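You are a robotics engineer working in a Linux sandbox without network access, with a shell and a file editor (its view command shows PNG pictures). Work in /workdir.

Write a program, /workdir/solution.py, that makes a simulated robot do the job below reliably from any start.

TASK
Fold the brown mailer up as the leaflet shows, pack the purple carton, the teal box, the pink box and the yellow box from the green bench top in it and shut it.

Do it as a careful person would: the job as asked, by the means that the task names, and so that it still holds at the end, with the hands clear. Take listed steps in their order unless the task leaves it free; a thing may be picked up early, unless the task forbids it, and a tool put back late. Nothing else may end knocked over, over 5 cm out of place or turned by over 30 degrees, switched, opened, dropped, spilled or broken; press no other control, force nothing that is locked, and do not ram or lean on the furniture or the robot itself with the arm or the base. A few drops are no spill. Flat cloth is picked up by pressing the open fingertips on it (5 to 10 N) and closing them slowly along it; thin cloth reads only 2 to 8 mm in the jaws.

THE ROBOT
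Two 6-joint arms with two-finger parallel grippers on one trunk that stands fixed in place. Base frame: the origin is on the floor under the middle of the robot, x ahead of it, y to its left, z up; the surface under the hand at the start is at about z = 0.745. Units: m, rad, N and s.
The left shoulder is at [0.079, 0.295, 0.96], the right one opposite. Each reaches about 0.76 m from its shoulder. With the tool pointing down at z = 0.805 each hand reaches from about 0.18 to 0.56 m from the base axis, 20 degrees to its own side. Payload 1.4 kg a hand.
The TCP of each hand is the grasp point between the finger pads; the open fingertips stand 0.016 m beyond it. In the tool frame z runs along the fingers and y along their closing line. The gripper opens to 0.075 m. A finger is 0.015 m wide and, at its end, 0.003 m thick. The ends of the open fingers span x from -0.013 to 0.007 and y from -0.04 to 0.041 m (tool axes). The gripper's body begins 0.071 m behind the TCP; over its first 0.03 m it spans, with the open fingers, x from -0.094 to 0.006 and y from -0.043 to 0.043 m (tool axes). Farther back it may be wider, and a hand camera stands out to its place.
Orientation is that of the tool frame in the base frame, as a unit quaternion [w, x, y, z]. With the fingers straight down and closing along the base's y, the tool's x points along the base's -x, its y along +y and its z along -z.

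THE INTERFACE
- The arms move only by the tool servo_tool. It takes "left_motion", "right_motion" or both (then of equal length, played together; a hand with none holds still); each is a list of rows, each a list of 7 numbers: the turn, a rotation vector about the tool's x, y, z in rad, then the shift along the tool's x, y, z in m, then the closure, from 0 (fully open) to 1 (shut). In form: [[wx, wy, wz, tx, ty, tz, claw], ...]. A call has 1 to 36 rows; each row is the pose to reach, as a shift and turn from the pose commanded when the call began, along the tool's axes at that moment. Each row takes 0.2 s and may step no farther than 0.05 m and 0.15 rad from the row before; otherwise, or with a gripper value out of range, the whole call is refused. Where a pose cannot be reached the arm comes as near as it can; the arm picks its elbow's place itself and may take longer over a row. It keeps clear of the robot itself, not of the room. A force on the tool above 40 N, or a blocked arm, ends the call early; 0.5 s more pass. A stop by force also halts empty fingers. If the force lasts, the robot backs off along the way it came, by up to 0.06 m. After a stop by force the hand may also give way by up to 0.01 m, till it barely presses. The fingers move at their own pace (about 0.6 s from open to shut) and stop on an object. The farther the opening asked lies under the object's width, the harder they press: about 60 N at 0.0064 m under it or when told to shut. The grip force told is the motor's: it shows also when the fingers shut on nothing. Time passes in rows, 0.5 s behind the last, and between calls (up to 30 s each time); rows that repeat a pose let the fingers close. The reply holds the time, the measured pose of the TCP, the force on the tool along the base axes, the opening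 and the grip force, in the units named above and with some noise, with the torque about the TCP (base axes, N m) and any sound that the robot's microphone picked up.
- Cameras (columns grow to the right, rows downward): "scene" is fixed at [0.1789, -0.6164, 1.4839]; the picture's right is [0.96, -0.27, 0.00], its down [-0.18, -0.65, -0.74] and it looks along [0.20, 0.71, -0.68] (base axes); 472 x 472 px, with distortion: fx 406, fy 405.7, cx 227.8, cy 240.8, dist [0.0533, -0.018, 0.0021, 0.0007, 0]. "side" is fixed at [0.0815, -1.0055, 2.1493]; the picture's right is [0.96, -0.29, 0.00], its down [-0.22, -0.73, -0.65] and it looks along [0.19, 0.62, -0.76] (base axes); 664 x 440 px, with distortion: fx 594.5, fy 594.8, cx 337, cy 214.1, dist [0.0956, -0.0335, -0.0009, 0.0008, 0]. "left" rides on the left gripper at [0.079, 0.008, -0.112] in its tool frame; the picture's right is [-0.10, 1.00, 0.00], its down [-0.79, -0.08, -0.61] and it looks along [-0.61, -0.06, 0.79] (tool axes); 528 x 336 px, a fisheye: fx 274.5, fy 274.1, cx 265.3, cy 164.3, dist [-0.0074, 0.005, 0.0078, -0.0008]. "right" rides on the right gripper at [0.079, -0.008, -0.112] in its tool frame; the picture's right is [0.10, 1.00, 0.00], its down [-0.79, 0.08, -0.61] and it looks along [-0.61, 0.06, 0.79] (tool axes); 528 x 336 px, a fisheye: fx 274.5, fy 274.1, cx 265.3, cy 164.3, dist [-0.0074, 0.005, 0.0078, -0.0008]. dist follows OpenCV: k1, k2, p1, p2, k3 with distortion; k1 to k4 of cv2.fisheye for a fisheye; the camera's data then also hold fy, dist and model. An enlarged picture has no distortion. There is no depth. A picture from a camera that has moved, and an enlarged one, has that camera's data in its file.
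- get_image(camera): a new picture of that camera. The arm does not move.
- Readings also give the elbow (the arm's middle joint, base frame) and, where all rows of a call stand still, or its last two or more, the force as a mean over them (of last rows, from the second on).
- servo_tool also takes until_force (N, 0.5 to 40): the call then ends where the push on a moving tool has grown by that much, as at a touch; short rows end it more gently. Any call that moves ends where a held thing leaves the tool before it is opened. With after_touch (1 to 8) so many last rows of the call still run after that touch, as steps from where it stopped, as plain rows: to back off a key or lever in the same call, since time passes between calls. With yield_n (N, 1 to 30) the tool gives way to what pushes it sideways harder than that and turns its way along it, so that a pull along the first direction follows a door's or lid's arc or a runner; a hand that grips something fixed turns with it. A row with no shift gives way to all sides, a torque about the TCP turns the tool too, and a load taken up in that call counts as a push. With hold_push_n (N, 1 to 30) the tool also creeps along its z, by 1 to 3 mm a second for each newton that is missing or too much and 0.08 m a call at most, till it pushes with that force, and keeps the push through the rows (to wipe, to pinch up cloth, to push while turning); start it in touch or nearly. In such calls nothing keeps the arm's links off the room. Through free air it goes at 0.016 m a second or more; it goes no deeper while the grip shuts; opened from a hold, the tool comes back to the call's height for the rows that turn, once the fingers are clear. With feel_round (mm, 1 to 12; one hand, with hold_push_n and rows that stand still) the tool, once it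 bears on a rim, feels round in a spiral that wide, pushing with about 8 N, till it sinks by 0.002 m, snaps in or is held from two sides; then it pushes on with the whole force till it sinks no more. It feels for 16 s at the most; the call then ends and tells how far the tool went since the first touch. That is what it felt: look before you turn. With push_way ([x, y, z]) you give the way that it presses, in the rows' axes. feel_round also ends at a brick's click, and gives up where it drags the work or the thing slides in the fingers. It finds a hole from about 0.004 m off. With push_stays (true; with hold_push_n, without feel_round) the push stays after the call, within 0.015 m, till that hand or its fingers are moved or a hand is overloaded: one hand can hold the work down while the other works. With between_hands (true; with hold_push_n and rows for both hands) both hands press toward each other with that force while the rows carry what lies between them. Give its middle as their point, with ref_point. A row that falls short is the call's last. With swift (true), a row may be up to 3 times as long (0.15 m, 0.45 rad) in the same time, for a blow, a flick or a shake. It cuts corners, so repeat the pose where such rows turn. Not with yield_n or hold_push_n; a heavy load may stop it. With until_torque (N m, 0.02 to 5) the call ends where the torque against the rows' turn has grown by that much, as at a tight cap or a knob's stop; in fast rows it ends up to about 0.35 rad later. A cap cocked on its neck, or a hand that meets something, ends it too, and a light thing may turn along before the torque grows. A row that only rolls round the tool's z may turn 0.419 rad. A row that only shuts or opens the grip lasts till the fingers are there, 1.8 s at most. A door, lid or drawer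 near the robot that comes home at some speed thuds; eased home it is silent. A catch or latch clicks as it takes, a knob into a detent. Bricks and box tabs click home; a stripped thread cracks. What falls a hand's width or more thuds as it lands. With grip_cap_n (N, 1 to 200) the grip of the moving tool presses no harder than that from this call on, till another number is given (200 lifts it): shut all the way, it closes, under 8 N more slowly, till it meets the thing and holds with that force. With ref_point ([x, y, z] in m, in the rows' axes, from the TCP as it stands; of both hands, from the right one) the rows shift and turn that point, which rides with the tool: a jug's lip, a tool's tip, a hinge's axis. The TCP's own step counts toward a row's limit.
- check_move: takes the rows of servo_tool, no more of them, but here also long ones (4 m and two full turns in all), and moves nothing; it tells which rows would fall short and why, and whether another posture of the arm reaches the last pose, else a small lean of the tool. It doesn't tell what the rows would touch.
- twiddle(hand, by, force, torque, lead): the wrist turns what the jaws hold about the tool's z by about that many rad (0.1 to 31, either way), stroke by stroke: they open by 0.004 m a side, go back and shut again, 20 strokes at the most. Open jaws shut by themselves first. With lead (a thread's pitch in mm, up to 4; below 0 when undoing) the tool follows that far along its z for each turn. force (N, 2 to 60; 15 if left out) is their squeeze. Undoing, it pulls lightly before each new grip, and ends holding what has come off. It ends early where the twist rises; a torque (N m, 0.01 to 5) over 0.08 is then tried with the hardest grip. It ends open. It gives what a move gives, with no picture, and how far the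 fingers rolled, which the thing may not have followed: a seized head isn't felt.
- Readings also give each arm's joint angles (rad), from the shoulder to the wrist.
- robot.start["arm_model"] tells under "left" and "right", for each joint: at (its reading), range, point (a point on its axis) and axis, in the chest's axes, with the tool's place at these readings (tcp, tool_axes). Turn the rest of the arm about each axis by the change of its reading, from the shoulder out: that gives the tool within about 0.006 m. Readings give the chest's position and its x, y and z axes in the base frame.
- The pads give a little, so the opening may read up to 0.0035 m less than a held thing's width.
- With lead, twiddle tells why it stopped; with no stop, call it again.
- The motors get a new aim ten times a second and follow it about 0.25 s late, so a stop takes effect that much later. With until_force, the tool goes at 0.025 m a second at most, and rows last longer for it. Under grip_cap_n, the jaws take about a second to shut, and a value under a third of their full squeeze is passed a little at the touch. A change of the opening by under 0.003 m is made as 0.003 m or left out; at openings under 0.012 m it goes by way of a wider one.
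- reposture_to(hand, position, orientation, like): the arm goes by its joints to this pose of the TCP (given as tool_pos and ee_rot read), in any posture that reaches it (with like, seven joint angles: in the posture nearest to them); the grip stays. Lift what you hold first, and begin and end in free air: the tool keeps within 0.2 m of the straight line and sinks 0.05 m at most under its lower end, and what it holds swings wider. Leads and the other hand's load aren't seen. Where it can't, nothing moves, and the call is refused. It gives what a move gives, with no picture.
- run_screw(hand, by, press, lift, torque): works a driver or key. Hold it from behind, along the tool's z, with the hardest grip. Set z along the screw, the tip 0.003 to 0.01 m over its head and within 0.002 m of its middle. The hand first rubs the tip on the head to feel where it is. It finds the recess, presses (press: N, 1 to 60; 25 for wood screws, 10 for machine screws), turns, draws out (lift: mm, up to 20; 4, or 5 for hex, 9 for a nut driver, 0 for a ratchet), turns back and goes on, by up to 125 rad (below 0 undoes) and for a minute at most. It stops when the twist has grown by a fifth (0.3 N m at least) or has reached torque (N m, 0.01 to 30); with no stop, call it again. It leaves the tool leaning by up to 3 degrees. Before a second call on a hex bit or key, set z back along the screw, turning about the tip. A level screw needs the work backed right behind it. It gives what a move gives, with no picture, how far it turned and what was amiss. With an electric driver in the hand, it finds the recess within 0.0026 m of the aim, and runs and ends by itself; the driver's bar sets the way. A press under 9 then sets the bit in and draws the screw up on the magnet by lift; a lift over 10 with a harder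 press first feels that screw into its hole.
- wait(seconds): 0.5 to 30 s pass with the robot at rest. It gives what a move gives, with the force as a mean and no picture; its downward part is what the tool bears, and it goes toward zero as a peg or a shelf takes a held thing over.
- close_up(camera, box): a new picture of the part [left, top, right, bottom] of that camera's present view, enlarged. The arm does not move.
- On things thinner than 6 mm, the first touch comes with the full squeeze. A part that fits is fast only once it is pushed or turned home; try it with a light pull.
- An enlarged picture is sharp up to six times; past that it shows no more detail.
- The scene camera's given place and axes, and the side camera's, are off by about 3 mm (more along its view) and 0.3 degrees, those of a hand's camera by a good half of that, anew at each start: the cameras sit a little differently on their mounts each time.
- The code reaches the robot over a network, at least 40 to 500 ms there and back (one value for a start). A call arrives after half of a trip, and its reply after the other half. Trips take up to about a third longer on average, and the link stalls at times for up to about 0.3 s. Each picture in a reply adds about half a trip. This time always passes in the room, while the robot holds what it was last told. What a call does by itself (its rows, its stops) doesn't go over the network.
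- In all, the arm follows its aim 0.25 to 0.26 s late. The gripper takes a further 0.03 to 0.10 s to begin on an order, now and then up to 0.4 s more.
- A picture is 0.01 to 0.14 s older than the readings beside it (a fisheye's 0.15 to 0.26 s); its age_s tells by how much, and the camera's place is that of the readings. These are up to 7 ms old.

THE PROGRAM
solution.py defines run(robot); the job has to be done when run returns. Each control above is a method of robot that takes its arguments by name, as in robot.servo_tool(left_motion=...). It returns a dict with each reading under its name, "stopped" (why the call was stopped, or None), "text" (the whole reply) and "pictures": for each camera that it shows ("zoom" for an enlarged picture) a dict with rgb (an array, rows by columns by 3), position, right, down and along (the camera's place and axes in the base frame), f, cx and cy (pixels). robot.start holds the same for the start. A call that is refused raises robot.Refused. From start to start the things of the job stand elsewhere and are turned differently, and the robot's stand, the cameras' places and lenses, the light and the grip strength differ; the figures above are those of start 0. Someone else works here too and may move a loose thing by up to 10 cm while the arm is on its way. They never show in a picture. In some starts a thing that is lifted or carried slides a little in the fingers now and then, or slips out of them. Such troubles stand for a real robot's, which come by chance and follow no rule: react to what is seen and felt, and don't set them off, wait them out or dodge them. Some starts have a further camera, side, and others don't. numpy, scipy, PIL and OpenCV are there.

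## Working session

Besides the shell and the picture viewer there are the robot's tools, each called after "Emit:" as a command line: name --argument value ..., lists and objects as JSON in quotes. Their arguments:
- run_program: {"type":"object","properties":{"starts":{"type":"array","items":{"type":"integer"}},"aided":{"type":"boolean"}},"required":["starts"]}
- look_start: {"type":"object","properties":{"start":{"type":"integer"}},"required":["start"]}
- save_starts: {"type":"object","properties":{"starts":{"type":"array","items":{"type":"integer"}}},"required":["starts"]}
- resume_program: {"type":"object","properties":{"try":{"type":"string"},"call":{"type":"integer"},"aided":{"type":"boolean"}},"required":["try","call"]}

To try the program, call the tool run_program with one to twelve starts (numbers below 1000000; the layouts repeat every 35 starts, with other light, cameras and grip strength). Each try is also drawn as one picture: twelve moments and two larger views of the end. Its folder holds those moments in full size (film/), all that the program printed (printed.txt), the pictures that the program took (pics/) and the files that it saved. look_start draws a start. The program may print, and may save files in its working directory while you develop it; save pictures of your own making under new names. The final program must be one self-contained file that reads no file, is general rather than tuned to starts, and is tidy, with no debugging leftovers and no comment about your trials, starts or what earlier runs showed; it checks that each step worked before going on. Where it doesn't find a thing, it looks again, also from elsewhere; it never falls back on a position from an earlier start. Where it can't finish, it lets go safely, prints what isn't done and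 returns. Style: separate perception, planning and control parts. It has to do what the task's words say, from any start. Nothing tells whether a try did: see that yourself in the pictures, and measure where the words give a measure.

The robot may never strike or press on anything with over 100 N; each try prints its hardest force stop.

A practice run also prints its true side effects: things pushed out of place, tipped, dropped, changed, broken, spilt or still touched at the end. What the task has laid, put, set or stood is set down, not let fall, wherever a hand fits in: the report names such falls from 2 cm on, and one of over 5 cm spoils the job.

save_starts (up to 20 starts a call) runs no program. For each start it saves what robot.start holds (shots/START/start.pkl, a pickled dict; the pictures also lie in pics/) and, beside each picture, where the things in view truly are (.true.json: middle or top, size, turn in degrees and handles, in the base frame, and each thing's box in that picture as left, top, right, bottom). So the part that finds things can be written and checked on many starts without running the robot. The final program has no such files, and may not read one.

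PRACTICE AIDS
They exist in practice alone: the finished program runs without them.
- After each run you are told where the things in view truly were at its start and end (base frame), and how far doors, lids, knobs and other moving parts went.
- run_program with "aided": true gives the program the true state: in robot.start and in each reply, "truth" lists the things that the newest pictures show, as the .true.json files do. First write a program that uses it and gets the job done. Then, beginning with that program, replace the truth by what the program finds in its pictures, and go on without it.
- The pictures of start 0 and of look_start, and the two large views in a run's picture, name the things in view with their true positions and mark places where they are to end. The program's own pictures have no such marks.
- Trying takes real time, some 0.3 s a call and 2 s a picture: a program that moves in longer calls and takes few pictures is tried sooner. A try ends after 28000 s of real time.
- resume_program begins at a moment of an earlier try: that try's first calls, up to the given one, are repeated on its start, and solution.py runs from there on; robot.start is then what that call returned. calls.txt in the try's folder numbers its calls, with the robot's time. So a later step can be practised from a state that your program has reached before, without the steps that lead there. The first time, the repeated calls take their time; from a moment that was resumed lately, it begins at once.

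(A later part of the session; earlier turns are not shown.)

```bash
cd /workdir; cat dev/ops.py; for r in 042 043 047 048 049 050 058 067; do echo "#### $r"; cat runs/${r}_start24/solution.py; done
```

```text
from fast import *
def other(h): return 'left' if h=='right' else 'right'
def SG(h): return 1 if h=='right' else -1
def width(b,h): return b.last[h+'_grip_width']*1000
def O(b,p,le,az,roll,w=0,F=(0,0,0),m=1):
    """tip waypoint; m=-1 mirrors in x"""
    p=np.array(p,float)*[m,1,1];F=np.array(F,float)*[m,1,1]
    return Wp(b.W@pose(ori(le,az if m>0 else 180-az,roll*m),p/1000),w,F=b.D(F))
def park(b,h,z=170): return Wp(pose(DOWN,[.30,-.27*SG(h),.745+z/1000]),0)
def hold_wp(b,p,z,N,le=35,w=75): return b.T([p[0],p[1],z],lean(le,(0,1)),(0,-1,0),w,F=(0,0,-N))
def hold(b,h,p,N=20,le=35,w=75,zs=(120,30)):
    b.go(**{h:[hold_wp(b,p,z,0,le,w) for z in zs]},quiet=True)
    b.go(**{h:[hold_wp(b,p,z,n,le,w) for z,n in((8,0),(2,0),(2,3),(2,N))]},v=.04,hold=1,tag='hold')
def unhold(b,h,p,le=35,w=75,z=100):
    b.go(**{h:[hold_wp(b,p,zz,n,le,w) for zz,n in((3,2),(15,0),(z,0))]},v=.1,tag='unhold');b.track()
def drag(b,h,p,W1,N=10,le=35,w=75):
    W0=b.W;path=[];d=tf(W1,np.array([*p,0])/1000)-tf(W0,np.array([*p,0])/1000)
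    for s in np.linspace(0,1,7):
        b.W=interp(W0,W1,s);e=hold_wp(b,p,2,N,le,w);path.append(Wp(e.T,w,F=np.array([0,0,-N])+(d/max(np.linalg.norm(d),.005)*.3*N if s>0 else 0)))
    b.go(**{h:path},v=.05,w=.3,hold=1,tag='drag');b.track()
def drag2(b,W1,N=8,r=130,v=.06):
    W0=b.W;pts={'left':np.array([-r,0,0.]),'right':np.array([r,0,0.])}
    def wp(h,W,z,n,f=0):
        p=tf(W,pts[h]/1000)+[0,0,z/1000];e=unit([*(p[:2]-[.06,-.3*SG(h)]),0]);return Wp(pose(frame(e*sd(15)-[0,0,cd(15)],-e),p),0,F=np.array([0,0,-n])+f)
    b.go(**{h:[wp(h,W0,z,0) for z in(80,25)] for h in H},quiet=True)
    b.go(**{h:[wp(h,W0,z,n) for z,n in((8,0),(1,0),(1,3),(1,N))] for h in H},v=.04,hold=1,tag='plant2')
    path={h:[] for h in H}
    for s in np.linspace(0,1,9)[1:]:
        for h in H:
            d=tf(interp(W0,W1,s),pts[h]/1000)-tf(interp(W0,W1,s-.05),pts[h]/1000);path[h].append(wp(h,interp(W0,W1,s),1,N,unit(d)*.45*N))
    b.W=W1;b.go(**path,v=v,tag='drag2')
    b.go(**{h:[wp(h,W1,z,n) for z,n in((2,2),(15,0),(60,0))] for h in H},v=.1,tag='up');b.track()
def pinch_frame(A,B,panel,th,tilt,z0=2.8):
    """tool axes (mailer frame), with tool y along +-(B-A); tilt about the closing line toward the camera side; returns R, u, width"""
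    Bt=tf(panel_frames({panel:th})[panel],np.array([*B,0])/1000)*1000;Bt[2]+=1.4;u=Bt-[*A,z0];w=np.linalg.norm(u);u/=w
    return u,w
def pinch_axes(u,tilt,sgn):
    x0=unit(np.cross(u*sgn,[0,0,-1]));z0=np.cross(x0,u*sgn);return frame(z0*cd(tilt)-x0*sd(tilt),x0)
def popup(b,h,A,B,panel,tilt,sgn,top=42,N=12,cap=6,bump=7,under=6,key=None,No=2):
    """hinge pinch: inner pad planted at A on the parent, outer pad on the flap's edge at B"""
    L=pinch_frame(A,B,panel,0,0)[1];w0=min(75,L+14);xo=6*np.clip(tilt/8,-1,1)
    def F(th,N,w,z=0,grip=None,No=0):
        u=pinch_frame(A,B,panel,max(th,0),0)[0]
        if th<=0: u=unit([u[0],u[1],-2.8/w0])
        R=pinch_axes(u,tilt,sgn);T=b.W@pose(R,(np.array([*A,2.8+z])+u*w/2-R[:,0]*xo)/1000);s=np.sign(R[:,1]@u)
        p=Wp(T,w if grip is None else grip,F=(0,0,-N),at=(xo,-s*w/2,0));p.wr+=Wp(T,F=(0,0,-No),at=(xo,s*w/2,0)).wr;return p
    go=lambda p,**k:b.go(**{h:p},**k)
    go([F(0,0,w0,20),F(0,0,w0,14)],quiet=True);go(F(0,0,w0,6),v=.05,hold=1,quiet=True);go(F(0,0,w0,5),fix=True,hold=1,quiet=True)
    go([F(0,n,w0,-3,No=no) for n,no in((0,0),(2,0),(4,2),(N+No-bump,bump),(N+No-bump,bump),(N,No))],v=.02,hold=1,quiet=True)
    go(F(0,N,L+3,-3,grip=L-under,No=No),hold=6,grip_cap_n=cap,quiet=True);w=width(b,h);a0=b.ang().get(key);g0=b.last[h+'_grip_force']
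    go([F(t,N+2,w,-3,grip=w-under,No=-min(4,t/6)) for t in np.linspace(7,top,max(2,int(top/7)))],w=.72,df=20,hold=1,quiet=True);a1=b.ang().get(key);w1=width(b,h);g1=b.last[h+'_grip_force']
    go([F(t,N+2,w,-3,grip=w-under) for t in np.linspace(top,.6*top,3)],w=.15,quiet=True)
    go([F(.6*top,N,w+1,grip=75),F(.6*top,2,75),F(.6*top,0,75,10),F(.4*top,0,75,25)],w=.4,v=.08,quiet=True);b.track()
    b.say(f'#{b.n} pop {panel} tilt {tilt} N {N} cap {cap} bump {bump} L {L:.1f} w {w:.1f} {w1:.1f} g {g0} {g1} ang {a0} {a1} {b.ang().get(key)}')
def chk(h,W,p,R,ang,w=0,other=None,skip=()):
    m,tab,gap,tr,og,q,X,rad=score(h,W,R[None],p,ang,w,other=other,skip=skip)
    return f"m{m[0]:.2f} q3 {q[0,2]:.1f} tb{tab[0]:.0f} gp{gap[0]:.0f} tr{tr[0]:.0f} ot{og[0]:.0f}",(X[0],rad)
def press(b,h,p,o,N,w=0,zs=(90,25),tag='hold'):
    """plant the fingertip at p (x,y) with orientation o=(lean,az,roll)"""
    b.go(**{h:[O(b,(*p,z),*o,w) for z in zs]},quiet=True)
    b.go(**{h:[O(b,(*p,z),*o,w,F=(0,0,-n)) for z,n in((8,0),(1,0),(1,3),(1,N))]},v=.04,hold=1,tag=tag)
def lift(b,h,p,o,w=0,z=100,tag='up'):
    b.go(**{h:[O(b,(*p,zz),*o,w,F=(0,0,-n)) for zz,n in((2,2),(15,0),(z,0))]},v=.12,tag=tag);b.track()
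def K(b,pan,ang,x,y,o,f,out=3,m=1,w=0,zmin=7):
    p=on(pan,ang,x,y,out);p[2]=max(p[2],zmin);return O(b,p,*o,w,F=f*panel_frames(ang)[pan][:3,2],m=m)

def soft(b,h,n):
    """mm per N along n (base axes) at the fingertip"""
    t=b.kin[h].jac(b.qd[h])[1].T@Wp(b.aim(h),F=n).wr;return 1000*(t*t)@(1/KP+FLEX)
def push(b,h,fn,stages,holder=None,v=.05,tag='push',extra=0,settle=2,step=8):
    """fn(t,extra)->Wp whose force is along the pushing direction; the force is corrected by the lag after each stage"""
    t0=stages[0]
    for i,t1 in enumerate(list(stages[1:])+[stages[-1]]*settle):
        P=[fn(t,extra) for t in np.linspace(t0,t1,int(abs(t1-t0)/step)+2)[1:]];kw={h:P}
        if holder: kw[other(h)]=[holder(p.wr[:3]) for p in P]
        b.go(**kw,v=v,hold=1,quiet=True);b.log(f'{tag} {t1} x{extra:.1f}',[h]);t0=t1
        n=unit(fn(t1,5).wr[:3]);lag=(b.aim(h)-b.tip(h))[:3,3]@n*1000
        if i>=len(stages)-2 and lag<2: break
        extra=np.clip(extra+.9*lag/soft(b,h,n),-3,5)
    return extra
def wall_grip(a,x=45,depth=22,pan='front',side=1):
    return grasp(pan,{pan:a},(x,(-127+depth)*(1 if pan=='front' else -1)),(0,1 if pan=='front' else -1),side)
def tilted(W,pitch=0,roll=0,dz=0):
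    return pose(p=[0,0,dz/1000])@W@about(about(np.eye(4),[0,-.059,0],[1,0,0],pitch),[.24*np.sign(roll),0,0],[0,1,0],roll)
def dwell(b,s,hs=H):
    b.last=b.r.wait(seconds=s);b.n+=1;b.truth=b.last.get('truth');b.log('wait',hs)
def holder(b,P,o,N=20,w=0,k=.6):
    return lambda F:Wp(O(b,(*P,1),*o).T,w,F=np.array([-k*F[0],-k*F[1],-N]))
def table(t,rows):
    rows=np.array(rows,float);return [np.interp(t,rows[:,0],c) for c in rows[:,1:].T]
def eg(th,be,tx=108,ty=100): return grasp('back',dict(back=th),(-tx,ty),(cd(be),-sd(be)),-1)
def ev(h,T,w=3):
    W0=flat(0,0,0);Tm=inv(W0)@T
    m,tab,gap,tr,og,q,X,rad=score(h,W0,Tm[None,:3,:3],Tm[:3,3]*1000,{},w)
    return f'{m[0]:.2f}/{tab[0]:.0f}/{tr[0]:.0f}'
def propped(W,al): return about(W,tf(W,[.24,.053,0]),W[:3,:3]@[-94,162,0],al)
def handle(h,a=90,x=65,depth=42,le=20):
    s=SG(h);return grasp('front',dict(front=a),(s*x,-127+depth),(-s*sd(le),cd(le)),-s)
def take(b,h,a,N=14,to=None,**k):
    g=b.W@handle(h,a,**k);b.go(**{h:[Wp(off(g,z=-z),40) for z in(85,55,0)]},hold=1,quiet=True);b.go(**{h:Wp(g,0)},hold=3,quiet=True);b.track()
    if to is not None: b.W=to;b.go(**{h:Wp(tilted(to,dz=2)@handle(h,85,**k),0)},v=.08,quiet=True)
    b.go(**{h:[Wp(b.W@handle(h,90,**k),0,F=(0,0,-n)) for n in(0,N)]},hold=1,tag='take');b.track()
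def ear(b,h,wall,a,top=148,r=40,z=19):
    m=SG(h);s=1 if wall=='back' else -1;pan=wall+'_earR'
    def A(e,k=1,out=3):
        o=(42,np.interp(e,[0,60,150],[20,12,5]),-15) if s>0 else (38,np.interp(e,[0,60,140],[-20,0,10]),180)
        return K(b,pan,{wall:a+s*np.interp(e,[0,30,90,150],[0,3,0,-5])*(s>0),pan:e},95+r,s*(59+z),o,k*(.02+.0002*e)/r*1000,out=out,m=m)
    T=A(0,0,14).T;b.go(**{h:[Wp(pose(p=b.D([m*d,0,u])/1000)@T,0) for d,u in((60,90),(50,10),(0,0))]},quiet=True)
    for e0,e1 in((0,70),(70,top)): b.go(**{h:[A(e) for e in np.linspace(e0,e1,8)[int(e0>0):]]},v=.06,hold=1,tag=f'{wall} ear {e1}')
    b.go(**{h:[A(e,max(0,(e-80)/(top-80))) for e in np.linspace(top,55,7)[1:]]},v=.05,quiet=True)
    T=A(55,0).T;b.go(**{h:[Wp(pose(p=b.D([m*d,0,u])/1000)@T,0) for d,u in((50,10),(70,80))]},tag='off')
def drop(b,h,G,w=30):
    T=b.aim(h);b.go(**{h:[Wp(T,0),Wp(T,w),Wp(T,w),Wp(off(T,z=-70),w),Wp(park(b,h).T,w)]},tag='drop');b.track()
def ear_grip(h,a,e):
    m=SG(h);pan='back_ear'+'RL'[m<0];g=[grasp(pan,{'back':a,pan:e},(m*122,88),(-m*sd(42),-cd(42)),s) for s in(1,-1)]
    return min(g,key=lambda g:g[1,0])
def roll_side(b,h,G,pivot,N=10,pics=()):
    o=other(h);m=SG(h);ro=np.degrees(56/(242+pivot));Wr=about(b.W,tf(b.W,[-m*pivot/1000,0,0]),b.W[:3,1],-m*ro)
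    b.go(**{o:[Wp(b.W@G,0),Wp(Wr@G,0)],h:[SW(b,h,(275,-10,z),60,0) for z in(90,14)]},tag='roll')
    b.go(**{h:SW(b,h,(215,-10,14),60,0)},v=.08,hold=1,quiet=True)
    b.go(**{o:[Wp(b.W@G,0),Wp(b.W@G,0,F=(0,0,-N))],h:side(b,h,18,6)},v=.05,hold=1,tag='flat');b.track()
    b.go(**{h:[side(b,h,*p) for p in[(30,14),(45,22),(60,30),(75,38),(90,48)]]},v=.06,hold=1,tag='outer')
    lock(b,h)
def lock(b,h):
    cs=(60,75,90,105,120,135)
    for k in range(3):
        for P in(cs,(145,155,165)):
            Q=[]
            for c in P:
                q=side(b,h,90,c,s=np.interp(c,[48,90,120,165],[30,42,42,20]));t=panel_frames(dict(outerR=90,topR=c/2,innerR=c/2))['innerR'][:3,0]*[SG(h),1,1]
                q.wr+=Wp(q.T,F=b.D(t*np.interp(c,[100,135],[0,2.5]))).wr;Q.append(q)
            b.go(**{h:Q},v=.06,hold=1,tag=str(P[-1]))
        Z=lambda z,n=0:SW(b,h,(94.7,-10,z),0,14,F=(0,0,-n));o=other(h);keep=Wp(b.aim(o),0);keep.wr=b.wr[o].copy()
        while b.go(**{h:Z(38),o:keep},hold=4,tag='squeeze',grip_cap_n=200)['stopped']: pass
        ok=False
        for z,c in((38,15),(28,15),(18,13),(8,10)):
            r=b.go(**{h:[Z(z,1.6*c)]},hold=2,v=.012,tag=f'cap{c} z{z}',grip_cap_n=c);ok='click' in r['text']
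            if ok: b.say(r['heard']);break
        b.go(**{h:Z(z+4)},tag='rest')
        if ok: b.go(**{h:Wp(b.aim(h),24)},hold=3,tag='open',grip_cap_n=200);b.track();return
        break
    raise Abort
def SW(b,h,p,lam,tau,w=0,F=(0,0,0),grip=None):
    """inner pad at p (right-hand mirror coordinates), tool leaning lam outward and tau toward the robot"""
    m=SG(h);z=-np.array([m*sd(lam),-sd(tau)*cd(lam),cd(tau)*cd(lam)]);R=frame(z,[0,-1,0]);y=R[:,1]*np.sign(R[0,1]*m)
    return Wp(b.W@pose(R,(np.array(p)*[m,1,1]+y*w/2)/1000),w if grip is None else grip,F=b.D(np.array(F)*[m,1,1]),at=(0,-np.sign(R[0,1]*m)*w/2,0))
def side(b,h,fo,c,k=1,y=-10,s=30):
    ang=dict(outerR=fo,topR=c/2,innerR=c/2);t=fo+c;lam,tau=table(t,[(0,60,0),(60,55,5),(135,22,15),(195,18,20),(250,0,20),(270,0,20)]);kk=max(0,90-lam+17-t)
    p=on('innerR',ang,240-s*cd(kk),y,2+s*sd(kk));n=panel_frames(ang)['innerR'][:3,2];f=np.interp(t,[0,135,270],[.3,.7,1.8])*k
    w=min(75,np.interp(t,[138,165],[0,1])*(np.interp(t,[200,245],[118,104])-p[0])/cd(lam));return SW(b,h,p,lam,tau,w,f*n)

BOX=dict(front=90,back=90,**{k+s:90 for k in('front_ear','back_ear','outer','top','inner') for s in 'RL'})
def LW(b,h,p,w=0,F=(0,0,0),grip=None,le=68,az=0):
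    """front pad at p, the hand coming from its own side"""
    e=O(b,np.array(p)+[0,w/2,0],le,az,180,w if grip is None else grip,F,SG(h));return e
def wing_wp(b,h,e,k=1,out=3,s=40,z=122):
    ang=dict(BOX,wingR=e);p=on('wingR',ang,87.4+s,127+z-69.4,out);n=panel_frames(ang)['wingR'][:3,2]
    return LW(b,h,p,max(0,72-p[1]),n*k*np.interp(e,[0,20,150],[0,.6,1.8]))
def wing(b,h,w=5.6):
    m=SG(h);T=wing_wp(b,h,0,0,14).T
    b.go(**{h:[Wp(off(T,z=-50),0),Wp(T,0)]},quiet=True)
    b.go(**{h:[wing_wp(b,h,e) for e in range(0,91,15)]},v=.06,hold=1,tag='wing90')
    b.go(**{h:[wing_wp(b,h,e) for e in range(105,151,15)]},v=.06,hold=1,tag='wing150')
    b.go(**{h:LW(b,h,(65,60.4-w,122),w,grip=0 if w<6 else w)},hold=3,tag='wingsq')
def unwing(b,h):
    b.go(**{h:[wing_wp(b,h,e,max(0,(e-95)/55)) for e in range(165,59,-15)]},v=.05,quiet=True)
    b.go(**{h:off(b.aim(h),z=-50)},tag='unwing')
def wedge(b,lid,t,lam=None,dt=48,dl=43,F=(0,0,0),rear=False,sink=0):
    ang=dict(BOX,lid=lid,tuck=t);a=on('tuck',ang,0,242+dt);c=on('lid',ang,0,242-dl);w=min(75,np.linalg.norm(a-c))
    if lam is None: lam=np.degrees(np.arctan2(*(c-a)[[2,1]]))
    else: w=75
    R=frame([0,sd(lam),-cd(lam)],[1,0,0]);u=np.array([0,cd(lam),sd(lam)])
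    return Wp(b.W@pose(R,((c-u*w/2 if rear else a+u*w/2)-[0,0,sink])/1000),w,F=b.D(F))
def jaws(b,a,c,w=None,grip=None,F=(0,0,0),at=0):
    """front pad at a, closing line toward c (mailer frame, mm)"""
    u=unit(c-a);w=min(75,np.linalg.norm(c-a)) if w is None else w
    return Wp(b.W@pose(frame([0,u[2],-u[1]],[1,0,0]),(a+u*w/2)/1000),w if grip is None else grip,F=b.D(F),at=(0,at*w/2,0))
def lidW(W,l): return about(W,tf(W,[0,.059,.0694]),W[:3,0],l)
def shut(b,t0,A,r=44,w1=68,l1=42,x=30):
    W=b.W;Gl=inv(W)@A
    b.go(left=[Wp(lidW(W,l)@Gl,0,F=(0,0,-6)) for l in np.linspace(6,l1,6)],v=.05,w=.3,hold=1,tag='tilt');b.see((0,-20,110),130);b.track()
    TP=lambda l,t,r,out=0:on('tuck',dict(BOX,lid=l,tuck=t),x,242+r,out);LP=lambda l,d,out=0:on('lid',dict(BOX,lid=l),x,242-d,out);U=lambda lam:np.array([0,cd(lam),sd(lam)])
    def A(t,n,out=0):
        a=TP(l1,t,r,out);return jaws(b,a,a+U(7),np.interp(t,[80,105],[w1,58]),F=n*panel_frames(dict(BOX,lid=l1,tuck=t))['tuck'][:3,2],at=1)
    T=A(t0,0,22).T;b.go(right=[Wp(pose(p=b.D([.17,0,.03]))@T,w1),Wp(T,w1)],tag='over')
    b.go(right=[A(t0,0,2),A(80,1.2),A(92,2.2),A(105,3)],v=.05,hold=1,tag='t105');b.see((0,-20,110),130)
    e=A(105,0);e=Wp(e.T,25,F=(0,0,-3));b.go(right=e,hold=5,tag='squeeze',grip_cap_n=14);w0=width(b,'right')
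    if w0<32 and b.truth: raise Abort
    w0=max(w0,40);W1=b.W;b.W=lidW(W,l1)
    b.go(left=[wing_wp(b,'left',e,max(0,(e-100)/50),s=26) for e in range(165,74,-15)],v=.05,quiet=True,grip_cap_n=14);b.go(left=[off(b.aim('left'),z=-70),park(b,'left',150)],tag='unwing');b.W=W1;b.see((0,-20,110),130);b.track()
    r=d=w0/2/sd(32.5);J=lambda l:jaws(b,TP(l,115,r),LP(l,d),grip=25,F=(0,0,-2.5))
    b.go(right=[J(l) for l in(46,52,58,66,69)],v=.04,w=.3,hold=1,tag='enter');b.see((0,-20,90),130)
    lam=69+57.5-90;R=lambda l,lam,w,n,out=0:jaws(b,LP(l,d,out)-U(lam)*min(w,75),LP(l,d,out),min(w,75),F=(0,0,-n),at=-1)
    b.go(right=[R(70,lam-8,w0+4,3),R(71,lam-16,w0+10,3),R(72,8,w0+18,3),R(73,0,75,3)],v=.04,w=.3,hold=1,tag='letgo',grip_cap_n=200)
    b.go(right=[R(l,0,75,n) for l,n in((80,3),(90,5),(90,14))],v=.04,w=.3,hold=2,tag='shut');b.see((0,-20,70),130)
    b.go(right=[R(90,0,75,0,z) for z in(0,15,120)]+[Wp(pose(DOWN,[.25,-.42,.95]),75)],tag='off');b.see((0,0,60),130);dwell(b,5,[])
#### 042
import sys; sys.path.insert(0,'/workdir/dev')
from ops import *
RESUME=('040_start24',9)
@guarded
def run(robot):
    b=start(robot,24,RESUME);b.W=flat(.43,.038,np.radians(-73))
    b.go(right=park(b,'right'),quiet=True)
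    popup(b,'left',(-55,-59),(-55,-127),'front',10,-1,top=33,key='front',N=16,cap=12)
    P,o=(-25,32),(20,150,90);press(b,'left',P,o,20)
    def hold(F):
        e=O(b,(*P,1),*o);return Wp(e.T,0,F=np.array([-.6*F[0],-.6*F[1],-20]))
    def A(t,f,s=12):
        k=max(0,56-t);ang=dict(front=t);return K(b,'front',ang,48,-127+s*cd(k),(25,-85,90),f,out=3+s*sd(k))
    b.go(right=[O(b,(48,-140,z),25,-85,90) for z in(90,30)],quiet=True);b.go(right=O(b,(48,-138,8),25,-85,90),v=.05,hold=1,tag='pre')
    f=lambda t:np.interp(t,[12,30,90,143],[0,3.5,5,6])
    x=push(b,'right',lambda t,x:A(t,f(t)+x*min(1,(t-12)/20)),[12,40,75,110,143],hold);b.see((0,0,30),150)
    P_=[A(t,max(0,(6+x)*(t-88)/55)) for t in(135,125,115,105,95,85,70)];b.go(right=P_,left=[hold(p.wr[:3]) for p in P_],v=.04,hold=1,tag='back')
    b.go(right=[O(b,(70,-110,120),20,-60,90),park(b,'right')],quiet=True);lift(b,'left',P,o);b.see((0,0,30),200)
#### 043
import sys; sys.path.insert(0,'/workdir/dev')
from ops import *
RESUME=('042_start24',26)
@guarded
def run(robot):
    b=start(robot,24,RESUME)
    P,o=(-25,32),(20,150,90);x=-1.3
    def hold(F):
        e=O(b,(*P,1),*o);return Wp(e.T,0,F=np.array([-.6*F[0],-.6*F[1],-20]))
    def A(t,f,s=12):
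        k=max(0,56-t);ang=dict(front=t);return K(b,'front',ang,48,-127+s*cd(k),(25,-85,90),f,out=3+s*sd(k))
    for i in range(2):
        b.last=robot.wait(seconds=12);b.n+=1;b.truth=b.last.get('truth');b.log('wait',['right'])
    P_=[A(t,max(0,(6+x)*(t-88)/55)) for t in(135,125,115,105,95,85,70)];b.go(right=P_,left=[hold(p.wr[:3]) for p in P_],v=.04,hold=1,tag='back')
    b.go(right=[O(b,(70,-110,120),20,-60,90)],quiet=True);lift(b,'left',P,o);b.go(left=park(b,'left'),quiet=True)
    a=b.ang().get('front',80);g=wall_grip(a)
    if g[0,0]<0: g=wall_grip(a,side=-1)
    b.go(right=[Wp(off(b.W@g,z=-z),40) for z in(50,30,0)],hold=1,tag='over');b.go(right=Wp(b.W@g,0),hold=4,tag='grip');b.track()
    W1=flat(.40,.04,np.radians(-70));b.go(right=Wp(tilted(W1,dz=2)@g,0),v=.06,hold=1,tag='move')
    for p in(8,16): b.go(right=Wp(tilted(W1,pitch=p,dz=1)@g,0),w=.3,hold=1,tag=f'pitch{p}')
    b.see((0,60,30),260)
    b.go(right=Wp(tilted(W1,dz=1)@g,0),w=.3,hold=1,tag='flat')
    b.go(right=Wp(tilted(W1,roll=6)@g,0),w=.3,hold=1,tag='roll');b.see((0,60,30),260)
    b.go(right=Wp(tilted(W1)@g,0),w=.3,hold=1,tag='flat')
#### 047
import sys; sys.path.insert(0,'/workdir/dev')
from ops import *
RESUME=('043_start24',40)
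@guarded
def run(robot):
    b=start(robot,24,RESUME);Wf=lambda y,x=.40:flat(x,.04,np.radians(y));b.W=W=Wf(-48);al=24;be=29
    g=wall_grip(83.5,side=-1);g2=wall_grip(78,side=-1);E=lambda th:eg(th,be,118,108);T=propped(W,al)@E(0)
    b.go(right=[Wp(tilted(W,dz=3)@g,0),Wp(propped(W,al)@g2,0)],w=.5,v=.1,hold=1,tag='prop')
    b.go(left=[Wp(propped(W,al)@eg(0,be_,x,y),60) for be_,x,y in((20,185,95),(be,118,108))],hold=1,tag='at');b.see((-100,100,100),130)
    b.go(left=Wp(T,0),hold=4,tag='grip')
    if width(b,'left')>8 and b.truth: b.see((-100,100,100),130,'side');return
    G=propped(W,al)@g2;b.go(right=[Wp(G,40),Wp(G,40),Wp(off(G,z=-50),40),park(b,'right',200)],tag='free');b.see((0,50,60),250)
    def A(t,k=1):
        y,x,a=table(t,[(0,-48,.40,al),(30,-60,.40,al*.5),(60,-75,.41,0),(100,-88,.42,0),(140,-88,.42,0)]);Wt=Wf(y,x);M=k*(.03+.002*t)
        return Wp(propped(Wt,a)@E(t),0,F=(0,0,-M/.118),M=Wt[:3,0]*M*.6)
    t0=0
    for t in(30,60,100,138):
        b.go(left=[A(s) for s in np.linspace(t0,t,5)[1:]],v=.08,w=.5,hold=1,tag=f't{t}');t0=t
    b.track();b.see((0,0,60),220);dwell(b,20,['left'])
    T=[Wp(Wf(-88,.42)@E(t),0,F=(0,0,-1-2*(t-85)/55)) for t in(125,110,95,85)];b.go(left=T,w=.4,hold=1,tag='back')
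    T=T[-1].T;b.go(left=[Wp(T,30),Wp(T,30),Wp(off(T,z=-60),30),park(b,'left')],tag='off');b.track();b.see((0,20,60),220)
#### 048
import sys; sys.path.insert(0,'/workdir/dev')
from ops import *
RESUME=('047_start24',52)
@guarded
def run(robot):
    b=start(robot,24,RESUME);Wf=lambda y,x=.40:flat(x,.04,np.radians(y));be=29;E=lambda th:eg(th,be,118,108)
    for i in range(4): dwell(b,30,['left'])
    T=[Wp(Wf(-88,.42)@E(t),0,F=(0,0,-1-2*(t-85)/55)) for t in(125,110,95,85)];b.go(left=T,w=.4,hold=1,tag='back')
    T=T[-1].T;b.go(left=[Wp(T,30),Wp(T,30),Wp(off(T,z=-60),30),park(b,'left')],right=Wp(pose(DOWN,[.25,-.42,.95]),0),tag='off');b.track();b.see((0,20,60),220);b.log('')
    for i in range(2): dwell(b,30,[])
#### 049
import sys; sys.path.insert(0,'/workdir/dev')
from ops import *
RESUME=('048_start24',58)
@guarded
def run(robot):
    b=start(robot,24,RESUME);b.W=flat(.418,.034,np.radians(-88))
    take(b,'right',76,to=flat(.385,0,-np.pi/2))
    ear(b,'left','front',90);ear(b,'left','back',76);b.see((-60,0,40),130,'side');b.track()
    G=handle('right');b.go(right=[Wp(b.W@G,0),Wp(tilted(b.W,roll=7)@G,0)],left=[SW(b,'left',(275,-10,z),60,0) for z in(90,14)],tag='roll')
    b.go(left=SW(b,'left',(215,-10,14),60,0),v=.08,hold=1,tag='under')
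    b.go(right=[Wp(b.W@G,0),Wp(b.W@G,0,F=(0,0,-14))],left=side(b,'left',18,6),v=.05,hold=1,tag='flat');b.track()
    for P in([(30,14),(45,22)],[(60,30),(75,38),(90,48)],[(90,c) for c in(60,75,90)],[(90,c) for c in(105,120,135)],[(90,c) for c in(150,165,176)]):
        b.go(left=[side(b,'left',*p) for p in P],v=.06,hold=1,tag=str(P[-1]))
        if P[-1][1] in(90,135): b.see((-90,0,60),110,'side')
    T=side(b,'left',90,176,0).T;b.go(left=Wp(T,0),hold=4,tag='squeeze')
    b.go(left=[Wp(T,25),Wp(T,25),Wp(off(T,z=-60),25),park(b,'left')],tag='off');b.see((-60,0,40),130,'side')
#### 050
import sys; sys.path.insert(0,'/workdir/dev')
from ops import *
RESUME=('049_start24',67)
@guarded
def run(robot):
    b=start(robot,24,RESUME)
    ear(b,'left','back',69);b.go(left=park(b,'left'),quiet=True);drop(b,'right',None)
    take(b,'left',b.ang().get('front',85))
    ear(b,'right','front',90);ear(b,'right','back',b.ang().get('back',66));b.go(right=park(b,'right'),quiet=True);drop(b,'left',None);b.see((0,0,40),150)
    A=b.ang();g=b.W@ear_grip('left',A.get('back',66),A.get('Lback_ear',80))
    b.go(left=[Wp(off(g,z=-z),40) for z in(70,0)],hold=1,quiet=True);b.go(left=Wp(g,0),hold=3,tag='eargrip');b.track()
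    G=ear_grip('left',90,88);b.go(left=Wp(b.W@G,0,F=(0,0,-4)),v=.05,hold=1,tag='upright');b.track()
    roll_side(b,'right',G,240,8,(135,));b.see((60,0,40),130)
#### 058
import sys; sys.path.insert(0,'/workdir/dev')
from ops import *
RESUME=('050_start24',97)
@guarded
def run(robot):
    b=start(robot,24,RESUME);b.W=flat(.402,-.012,np.radians(-84))
    lock(b,'right')
    g=SW(b,'right',(94.7,-10,45),0,20).T;b.go(right=Wp(g,24),hold=1,quiet=True);b.go(right=Wp(g,0),hold=3,tag='regrip');b.track();G=inv(b.W)@b.tip('right')
    T=b.aim('left');b.go(left=[Wp(T,0),Wp(T,30),Wp(T,30),Wp(off(T,z=-80),30),park(b,'left')],tag='free')
    b.W=flat(.40,0,np.radians(-93));b.go(right=[Wp(tilted(b.W,dz=2)@G,0)],v=.08,tag='move')
    roll_side(b,'left',G,99,10)
    T=b.aim('left');b.go(left=[Wp(off(T,z=-60),24),park(b,'left')],quiet=True)
    b.W=flat(.37,0,np.radians(-90));b.go(right=[Wp(b.aim('right'),0),Wp(tilted(b.W,dz=2)@G,0),Wp(b.W@G,0,F=(0,0,-3))],v=.08,hold=1,tag='move');drop(b,'right',G)
    for h in H:
        m=SG(h);P=lambda z,n=0:O(b,(94.7,-5,z),20,-60,150,0,(0,0,-n),m)
        b.go(**{h:[P(120),P(85)]},quiet=True);b.go(**{h:[P(70),P(70,5),P(70,22)]},v=.05,hold=2,tag='top');b.go(**{h:[P(70,2),P(120),park(b,h)]},tag='up')
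    b.go(right=Wp(pose(DOWN,[.25,-.42,.95]),0),quiet=True);b.see((0,0,100),190);b.track()
    lid(b)
def lid(b):
    L=lambda x,w,n=0:LW(b,'left',(x,59-w/2,128),w,(0,0,-n),grip=w if w>5 else 0)
    T=L(84,36).T;b.go(left=[Wp(off(T,z=-90),36),Wp(T,36)],right=park(b,'right',230),hold=1,quiet=True);b.go(left=L(84,2.8),hold=3,tag='hold');b.go(left=L(84,2.8,6),hold=1,tag='down')
    f=lambda t:np.interp(t,[0,30,90,115],[0,2.8,4.2,4.7])
    TK=lambda t,x=0,k=1,out=3:K(b,'tuck',dict(BOX,tuck=t),66,285,(68,0,180),k*f(t)+x,out)
    T=TK(0,0,0,16).T;b.go(right=[Wp(pose(p=b.D([.06,0,0]))@T,0),Wp(T,0)],quiet=True)
    push(b,'right',TK,[0,45,90,113],holder=lambda F:Wp(L(84,2.8).T,0,F=np.array([-.5*F[0],-.5*F[1],-6])),settle=1)
    b.go(right=[TK(t,0,max(0,(t-62)/51)) for t in range(105,39,-13)],left=L(84,2.8,6),v=.05,quiet=True);b.go(right=off(b.aim('right'),z=-110),tag='tuckoff')
    wing(b,'right');b.see((0,30,130),170)
    b.go(left=[L(84,2.8),L(84,36),L(84,36),Wp(off(L(84,36).T,z=-100),36)],right=Wp(b.aim('right'),0,F=(0,0,-6)),tag='swap')
    wing(b,'left');b.go(right=Wp(b.aim('right'),0),quiet=True);unwing(b,'left');b.go(left=park(b,'left',150),quiet=True);unwing(b,'right');b.track()
    t0=b.ang().get('tuck_flap',65);l0=b.ang().get('lid',0)
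    T=wedge(b,l0,t0,18,sink=-25).T;b.go(right=[Wp(pose(p=b.D([.17,-.03,-.02]))@T,75),Wp(T,75)],tag='over');b.see((0,0,130),170)
    b.go(right=[wedge(b,l,t0+l/10,np.interp(l,[0,30,50],[18,8,-2]),sink=2) for l in range(5,51,5)],v=.06,hold=1,tag='lid50');b.see((0,-20,110),130)
    for ts in((80,90),(100,112)): b.go(right=[wedge(b,51,t,sink=2,F=(0,0,-1.3)) for t in ts],v=.03,w=.2,hold=2,tag=f'tuck{ts[-1]}')
    b.go(right=[wedge(b,l,112,sink=2,F=(0,0,-1.5)) for l in(55,60,65)],v=.04,w=.3,hold=1,tag='enter');b.see((0,-20,90),130)
    b.go(right=[wedge(b,l,100,lam,rear=True,sink=2,F=(0,0,-3)) for l,lam in((67,28),(70,15))],v=.04,w=.3,hold=1,tag='letgo')
    b.go(right=[wedge(b,l,90,10,rear=True,sink=2,F=(0,0,-n)) for l,n in((80,4),(90,6),(90,14))],v=.04,w=.3,hold=2,tag='shut')
    b.go(right=[wedge(b,90,90,10,rear=True,sink=z) for z in(0,-15,-80)]+[Wp(pose(DOWN,[.25,-.42,.95]),0)],tag='off');b.see((0,0,60),130);dwell(b,5,[])
#### 067
import sys; sys.path.insert(0,'/workdir/dev')
from ops import *
RESUME=('058_start24',124)
@guarded
def run(robot):
    b=start(robot,24,RESUME);b.track()
    g=SW(b,'right',(94.7,-10,45),0,20).T;b.go(right=[Wp(off(g,z=-80),34),Wp(g,34)],hold=1,quiet=True);b.go(right=Wp(g,0),hold=3,tag='grip');b.track();G=inv(b.W)@b.tip('right')
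    b.W=flat(.39,0,np.radians(-90));b.go(right=[Wp(tilted(b.W,dz=2)@G,0),Wp(b.W@G,0),Wp(b.W@G,0,F=(0,0,-8))],v=.08,hold=1,tag='move');b.track()
    wing(b,'left');
    drop(b,'right',G);A=b.aim('left');b.go(left=Wp(A,0,F=(0,0,-6)),hold=1,tag='down');b.track()
    f=lambda t:np.interp(t,[0,30,90,130],[0,2.6,3.8,4.6])
    TK=lambda t,x=0,k=1,out=3:K(b,'tuck',dict(BOX,tuck=t),-20,290,(np.interp(t,[0,90,125],[38,20,30]),-90,180),k*f(t)+x,out+14*sd(max(0,38-t)))
    T=TK(0,0,0,12).T;b.go(right=[Wp(pose(p=b.D([.14,0,0]))@T,0),Wp(T,0)],quiet=True)
    push(b,'right',TK,[0,45,90,125],holder=lambda F:Wp(A,0,F=np.array([-.5*F[0],-.5*F[1],-6])),settle=1)
    b.go(right=[TK(t,0,max(0,(t-68)/57)) for t in range(115,45,-13)],left=Wp(A,0,F=(0,0,-6)),v=.05,quiet=True);b.go(right=[pose(p=b.D([x,-.0,.015]))@b.aim('right') for x in(0,.17)],tag='tuckoff');b.track()
    wing(b,'right')
    unwing(b,'right');b.go(right=park(b,'right',200),quiet=True);b.track()
    shut(b,b.ang().get('tuck_flap',65),A)
```

```bash
cd /workdir; cat tools/dry.py tools/d.sh tools/show.sh tools/last.sh tools/mont.py; ls runs | tail -40; ls runs/067_start24; cat runs/067_start24/log.txt | cut -c1-330
```

```text
import sys,os,runpy; sys.path.insert(0,'/workdir/dev')
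from arm import *
class Mock:
    class Refused(Exception): pass
    def __init__(s,n,state=None):
        s.start=pickle.load(open(f'/workdir/shots/{n}/start.pkl','rb'));s.kin={h:Kin(s.start['arm_model'][h]) for h in H}
        s.C={h:read_pose(s.start,h) for h in H};s.q={h:np.array(s.start[h+'_joint angles'])[J] for h in H};s.t=0;s.w={h:.075 for h in H};s.pics=s.start['pictures']
        if state:
            s.C=dict(state['C']);s.q=dict(state['qd']);s.start=s.reply()
    def reply(s):
        r={'stopped':None,'text':'click','heard':0,'t':round(s.t,1)}
        for h in H:
            T=s.kin[h].fk(s.q[h]);w=Ro.from_matrix(T[:3,:3]).as_quat()
            r.update({h+'_tool_pos':T[:3,3],h+'_ee_rot':[w[3],*w[:3]],h+'_wrist_force':[0,0,0],h+'_grip_force':0,h+'_grip_width':s.w[h],h+'_joint angles':np.insert(s.q[h],2,0)})
        return r
    def servo_tool(s,**kw):
        for h in H:
            if h+'_motion' not in kw: continue
            rows=kw[h+'_motion'];assert 1<=len(rows)<=36;C=s.C[h]
            for r in rows:
                T=C@pose(rot(r[:3]),r[3:6]);D=inv(s.C[h])@T;assert np.linalg.norm(D[:3,3])<=.05 and np.linalg.norm(rvec(D[:3,:3]))<=.15
                s.C[h]=T;q,_=s.kin[h].ik(T,s.q[h]);s.q[h]=np.clip(s.q[h],q-FRIC_P,q+FRIC_N);s.w[h]=.075*(1-r[6])
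        s.t+=len(rows)*.2+.7
        return s.reply()
    def wait(s,seconds): return s.reply()
    def close_up(s,**k): return {'pictures':{'zoom':s.pics['scene']}}
    def get_image(s,camera): return {'pictures':{camera:s.pics[camera]}}
if __name__=='__main__':
    os.makedirs('/tmp/dry',exist_ok=True);os.chdir('/tmp/dry')
    m=runpy.run_path('/workdir/solution.py')
    st=load_state(*m['RESUME']) if m.get('RESUME') else None
    m['run'](Mock(int(sys.argv[1]),st))
    L=open('log.txt').read().split('\n');print('\n'.join([l for l in L if '!!' in l or len(sys.argv)>2]+L[-2:]))
cd /workdir; python3 tools/dry.py "$@" 2>&1 | tail -${N:-8} | cut -c1-200 | uniq
cd /workdir; rm -f v/a.png; R=$(sh tools/last.sh); python3 - $R/log.txt <<'P'
import sys,re
last={}
for l in open(sys.argv[1]):
    l=re.sub(r' R\([^)]*\)','',l.rstrip());l=re.sub(r' r\(-?[012] -?[012] -?[012]\)','',l)
    def f(m):
        k,v=m.group(1),float(m.group(2));o=last.get(k,0)
        if abs(v-o)<1.5: return ''
        last[k]=v;return f' {k}={v:.0f}'
    l=re.sub(r' (\w+)=(-?[\d.]+)',f,l);print(l.replace('front','f').replace('back','b').replace(', 0.746]',']'))
P
python3 tools/mont.py v/a.png ${1:-4} ${2:-0.8} $(ls $R/pics/*${3:-zoom}.png | grep -v /000_)
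ls -dt /workdir/runs/*/ | head -1
import sys, cv2, numpy as np
def mont(files, out, cols=3, scale=1.0):
    ims=[cv2.imread(f) if isinstance(f,str) else f for f in files]
    ims=[i for i in ims if i is not None]
    ims=[cv2.resize(i,None,fx=scale,fy=scale,interpolation=cv2.INTER_CUBIC if scale>1 else cv2.INTER_AREA) for i in ims]
    h=max(i.shape[0] for i in ims); w=max(i.shape[1] for i in ims)
    rows=(len(ims)+cols-1)//cols
    M=np.zeros((rows*h,cols*w,3),np.uint8)
    for k,i in enumerate(ims):
        r,c=divmod(k,cols); M[r*h:r*h+i.shape[0],c*w:c*w+i.shape[1]]=i
    cv2.imwrite(out,M)
if __name__=='__main__':
    mont(sys.argv[4:],sys.argv[1],int(sys.argv[2]),float(sys.argv[3]))
035_start24
036_start24
037_start24
038_start24
039_start24
040_start24
041_start24
042_start24
043_start24
044_start24
045_start24
046_start24
047_start24
048_start24
049_start24
050_start24
051_start24
052_start24
053_start24
054_start24
055_start1
055_start2
055_start3
055_start4
055_start5
055_start6
055_start7
055_start8
056_start24
057_start24
058_start24
059_start24
060_start24
061_start24
062_start24
063_start24
064_start24
065_start24
066_start24
067_start24
calls.txt
film
film.png
log.txt
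pics
printed.txt
solution.py
states.pkl
#126 grip r(96 -12 42) e(1 -2 -3) r(-0 1 0) F(0.9 -1.0 3.4) R(-1 1 5) w8.8 | [0.368, -0.005, 0.747] -90.0 0 back=89.1 front=89.1 Linner=98.1 Lwall_top=81.3 lid=-0.9 Rfront_ear=89.5 Rinner=100.9 Rlid_wing=0.9 Router=89.7 Rwall_top=79.4
#127 move r(96 -14 42) e(1 -3 -1) r(-0 0 1) F(0.5 -0.7 -6.3) R(-0 -3 12) w8.8 | [0.387, -0.003, 0.747] -89.0 0 back=89.1 front=89.2 Linner=98.1 Lwall_top=81.3 lid=-0.9 Rfront_ear=89.5 Rinner=100.9 Rlid_wing=0.9 Router=89.8 Rwall_top=79.4
#129 wing90 l(-93 49 120) e(-2 3 -2) r(0 1 0) F(1.6 -0.3 0.3) R(-4 8 -2) w52.8 | [0.384, -0.004, 0.747] -87.0 0 front=89.3 Linner=98.1 Llid_wing=80.1 Louter=89.7 Lwall_top=81.3 Rfront_ear=89.9 Rinner=100.8 Rlid_wing=0.9 Router=90.3 Rwall_top=79.5
#130 wing150 l(-58 56 121) e(-3 3 -1) r(0 1 1) F(1.0 1.0 0.8) R(-4 -6 2) w36.5 | [0.384, -0.004, 0.748] -87.0 1 front=89.3 Linner=98.1 Llid_wing=151.7 Lwall_top=81.3 lid=-3.4 Rfront_ear=90.0 Rinner=100.7 Rlid_wing=0.9 Router=90.3 Rwall_top=79.7
#131 wingsq l(-59 54 120) e(6 -4 -2) r(0 0 -1) F(-3.7 -0.8 2.5) R(5 -6 0) w5.7 | [0.385, -0.004, 0.747] -88.0 0 front=89.3 Linner=98.1 Llid_wing=172.0 Lwall_top=81.2 lid=1.6 Rfront_ear=89.5 Rinner=101.0 Rlid_wing=0.9 Router=89.7 Rwall_top=79.3
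#132 drop r(265 -89 170) e(-1 3 0) r(1 0 -1) F(0.2 -0.5 0.6) R(-0 0 -5) w29.7 | [0.388, 0.0, 0.747] -87.0 0 back=89.2 front=89.3 Linner=98.1 Llid_wing=172.0 Louter=89.6 Lwall_top=81.2 lid=1.2 Rlid_wing=0.9 Rwall_top=78.5 tuck_flap=-1.4
#133 down l(-58 57 121) e(2 -2 -1) r(0 0 -1) F(-0.8 0.2 -5.9) R(-1 -7 7) w5.7 | [0.388, 0.0, 0.747] -87.0 0 back=89.3 front=89.3 Linner=98.1 Llid_wing=172.0 Louter=89.6 Lwall_top=81.2 lid=1.1 Rlid_wing=0.9 Rwall_top=78.5 tuck_flap=-1.4
#135 push 45 x0.0 r(-27 40 225) e(-7 11 3) r(3 2 -1) F(1.2 -4.5 -1.5) R(2 3 2) w0.0 | [0.387, 0.0, 0.746] -87.0 0 back=89.4 front=89.4 Linner=98.1 Llid_wing=172.0 Louter=89.6 Lwall_top=81.2 lid=1.9 Rlid_wing=0.9 Rwall_top=78.5 tuck_flap=33.2
#136 push 90 x1.1 r(-15 11 179) e(5 0 -10) r(-1 -1 -1) F(0.2 -1.3 -1.6) R(7 -6 -1) w0.0 | [0.387, 0.0, 0.747] -87.0 0 back=89.4 front=89.4 Linner=98.1 Llid_wing=172.0 Louter=89.6 Lwall_top=81.2 lid=1.9 Rlid_wing=0.9 Rwall_top=78.4 tuck_flap=96.0
#137 push 125 x-0.8 r(-13 12 165) e(7 -5 5) r(-0 -2 0) F(-1.5 3.9 -5.4) R(-5 2 6) w0.0 | [0.387, 0.0, 0.747] -87.0 0 back=89.4 front=89.4 Linner=98.1 Llid_wing=172.0 Louter=89.6 Lwall_top=81.2 lid=2.0 Rlid_wing=0.9 Rwall_top=78.4 tuck_flap=111.7
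#138 push 125 x1.3 r(-12 13 165) e(8 -4 4) r(-0 -1 1) F(-1.2 4.5 -6.2) R(-4 0 8) w0.0 | [0.387, 0.0, 0.747] -87.0 0 back=89.4 front=89.4 Linner=98.1 Llid_wing=172.0 Louter=89.6 Lwall_top=81.2 lid=2.0 Rlid_wing=0.9 Rwall_top=78.4 tuck_flap=112.5
#140 tuckoff r(154 26 238) e(4 1 4) r(0 0 -1) F(-0.6 0.2 -0.7) R(-3 6 4) w0.0 | [0.387, 0.0, 0.747] -87.0 0 back=89.4 front=89.4 Linner=98.1 Llid_wing=172.0 Louter=89.6 Lwall_top=81.2 lid=1.2 Rlid_wing=0.9 Rwall_top=78.4 tuck_flap=62.4
#142 wing90 r(96 51 120) e(4 6 -2) r(1 -0 -0) F(-2.9 -0.3 -0.8) R(4 8 -3) w53.2 | [0.384, 0.003, 0.747] -89.0 0 Linner=98.1 Llid_wing=172.0 Louter=89.7 Lwall_top=81.2 Rinner=100.9 Rlid_wing=71.3 Router=89.7 Rwall_top=78.4 tuck_flap=62.4
#143 wing150 r(59 57 119) e(4 4 -3) r(0 -1 -1) F(-1.5 1.0 0.8) R(3 -5 2) w36.7 | [0.386, 0.002, 0.747] -88.0 0 Linner=98.1 Llid_wing=172.0 Louter=89.7 Lwall_top=81.2 Rinner=100.9 Rlid_wing=148.8 Router=89.7 Rwall_top=78.4 tuck_flap=62.4
#144 wingsq r(60 56 120) e(-5 -2 -2) r(1 -0 1) F(3.0 -0.9 2.2) R(-5 -7 -0) w5.5 | [0.386, 0.001, 0.746] -87.0 0 Linner=98.1 Llid_wing=172.0 Louter=89.7 Lwall_top=81.2 Rinner=100.9 Rlid_wing=172.0 Router=89.7 Rwall_top=78.4 tuck_flap=62.3
#146 unwing r(158 53 140) e(0 4 -0) r(1 0 -1) F(0.5 -1.7 0.6) R(-5 -7 0) w45.5 | [0.386, 0.001, 0.747] -87.0 0 back=90.0 Linner=98.1 Llid_wing=172.0 Louter=89.7 Lwall_top=81.2 Rlid_wing=92.9 Router=89.7 Rwall_top=78.4 tuck_flap=62.3
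#148 tilt l(-58 17 109) e(1 -8 -1) r(-0 -0 -2) F(2.4 2.7 -8.5) R(-2 -1 11) w5.7 | [0.385, 0.002, 0.746] -87.0 0 back=91.1 front=89.5 Linner=98.1 Llid_wing=172.0 Louter=89.7 Lwall_top=81.2 lid=40.9 Rlid_wing=92.8 Rwall_top=78.4 tuck_flap=62.3
#150 over r(30 -34 168) e(0 -1 -3) r(-0 -0 0) F(0.2 -0.2 0.8) R(7 -4 -4) w68.0 | [0.385, 0.002, 0.746] -87.0 0 back=91.1 front=89.5 Linner=98.1 Llid_wing=172.0 Louter=89.7 Lwall_top=81.2 lid=41.4 Rlid_wing=92.8 Rwall_top=78.4 tuck_flap=62.3
!! arms t105 3
#151 t105 r(32 -11 123) e(2 4 0) r(1 -0 0) F(-0.3 1.9 -0.4) R(-0 -4 5) w58.1 | [0.386, 0.002, 0.747] -87.0 0 back=91.1 front=89.5 Linner=98.1 Llid_wing=172.0 Louter=89.7 Lwall_top=81.2 lid=42.1 Rlid_wing=92.8 Rwall_top=78.4 tuck_flap=104.0
!! arms squeeze 3
#153 squeeze r(28 -9 119) e(-2 6 -3) r(1 1 0) F(0.4 -1.7 -0.4) R(0 1 5) w41.4 | [0.388, 0.003, 0.746] -87.0 0 back=91.1 front=89.5 Linner=98.1 Llid_wing=172.0 Louter=89.7 Lwall_top=81.2 lid=42.7 Rlid_wing=92.8 Rwall_top=78.3 tuck_flap=118.5
!! arms  5
#155 unwing l(-272 18 212) e(1 2 -5) r(1 -1 -1) F(-0.1 0.0 1.0) R(-1 -6 2) w0.0 | [0.385, 0.002, 0.746] -86.0 0 back=91.1 front=89.5 Llid_wing=161.3 lid=45.1 Rfront_ear=89.5 Rinner=100.9 Rlid_wing=92.8 Router=89.7 Rwall_top=78.3 tuck_flap=140.9
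#157 enter r(33 -24 109) e(0 0 0) r(0 -0 -0) F(0.4 -1.0 0.8) R(1 0 1) w24.9 | [0.376, -0.002, 0.746] -86.0 0 back=91.1 front=89.5 Llid_wing=163.7 lid=54.5 Rfront_ear=89.5 Rinner=100.9 Rlid_wing=92.7 Router=89.7 Rwall_top=78.3 tuck_flap=144.0
stopped in row 5 (right hand): the held thing left the tool; the commanded pose is now the measured one
#159 letgo r(30 -48 92) e(-0 3 -2) r(0 0 0) F(-0.0 -1.0 -2.6) R(5 -4 2) w75.0 | [0.378, -0.001, 0.746] -86.0 0 back=91.1 front=89.5 Llid_wing=103.2 lid=68.8 Rfront_ear=89.5 Rinner=100.9 Rlid_wing=92.7 Router=89.7 Rwall_top=78.3 tuck_flap=104.1
#160 shut r(27 -58 66) e(-3 -3 -4) r(-0 1 -0) F(0.9 -2.3 -12.8) R(-2 3 17) w75.0 | [0.375, -0.003, 0.746] -86.0 0 back=91.1 front=89.3 Llid_wing=103.2 lid=91.2 Rfront_ear=89.5 Rinner=100.9 Rlid_wing=92.7 Router=89.7 Rwall_top=78.3 tuck_flap=88.9
#162 off r(412 -168 203) e(0 -4 -2) r(-1 0 -0) F(-0.7 0.7 3.3) R(-4 -5 -3) w75.0 | [0.375, -0.003, 0.746] -86.0 0 back=91.1 front=89.2 Linner=98.1 Llid_wing=103.2 Louter=89.7 Lwall_top=81.2 lid=91.2 Rfront_ear=89.5 Rwall_top=78.3 tuck_flap=88.5
#164 wait | [0.375, -0.003, 0.746] -86.0 0 back=91.1 front=89.2 Lfront_ear=89.5 Linner=98.1 Llid_wing=103.2 Louter=89.7 Lwall_top=81.2 lid=91.2 Rwall_top=78.3 tuck_flap=88.5
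```

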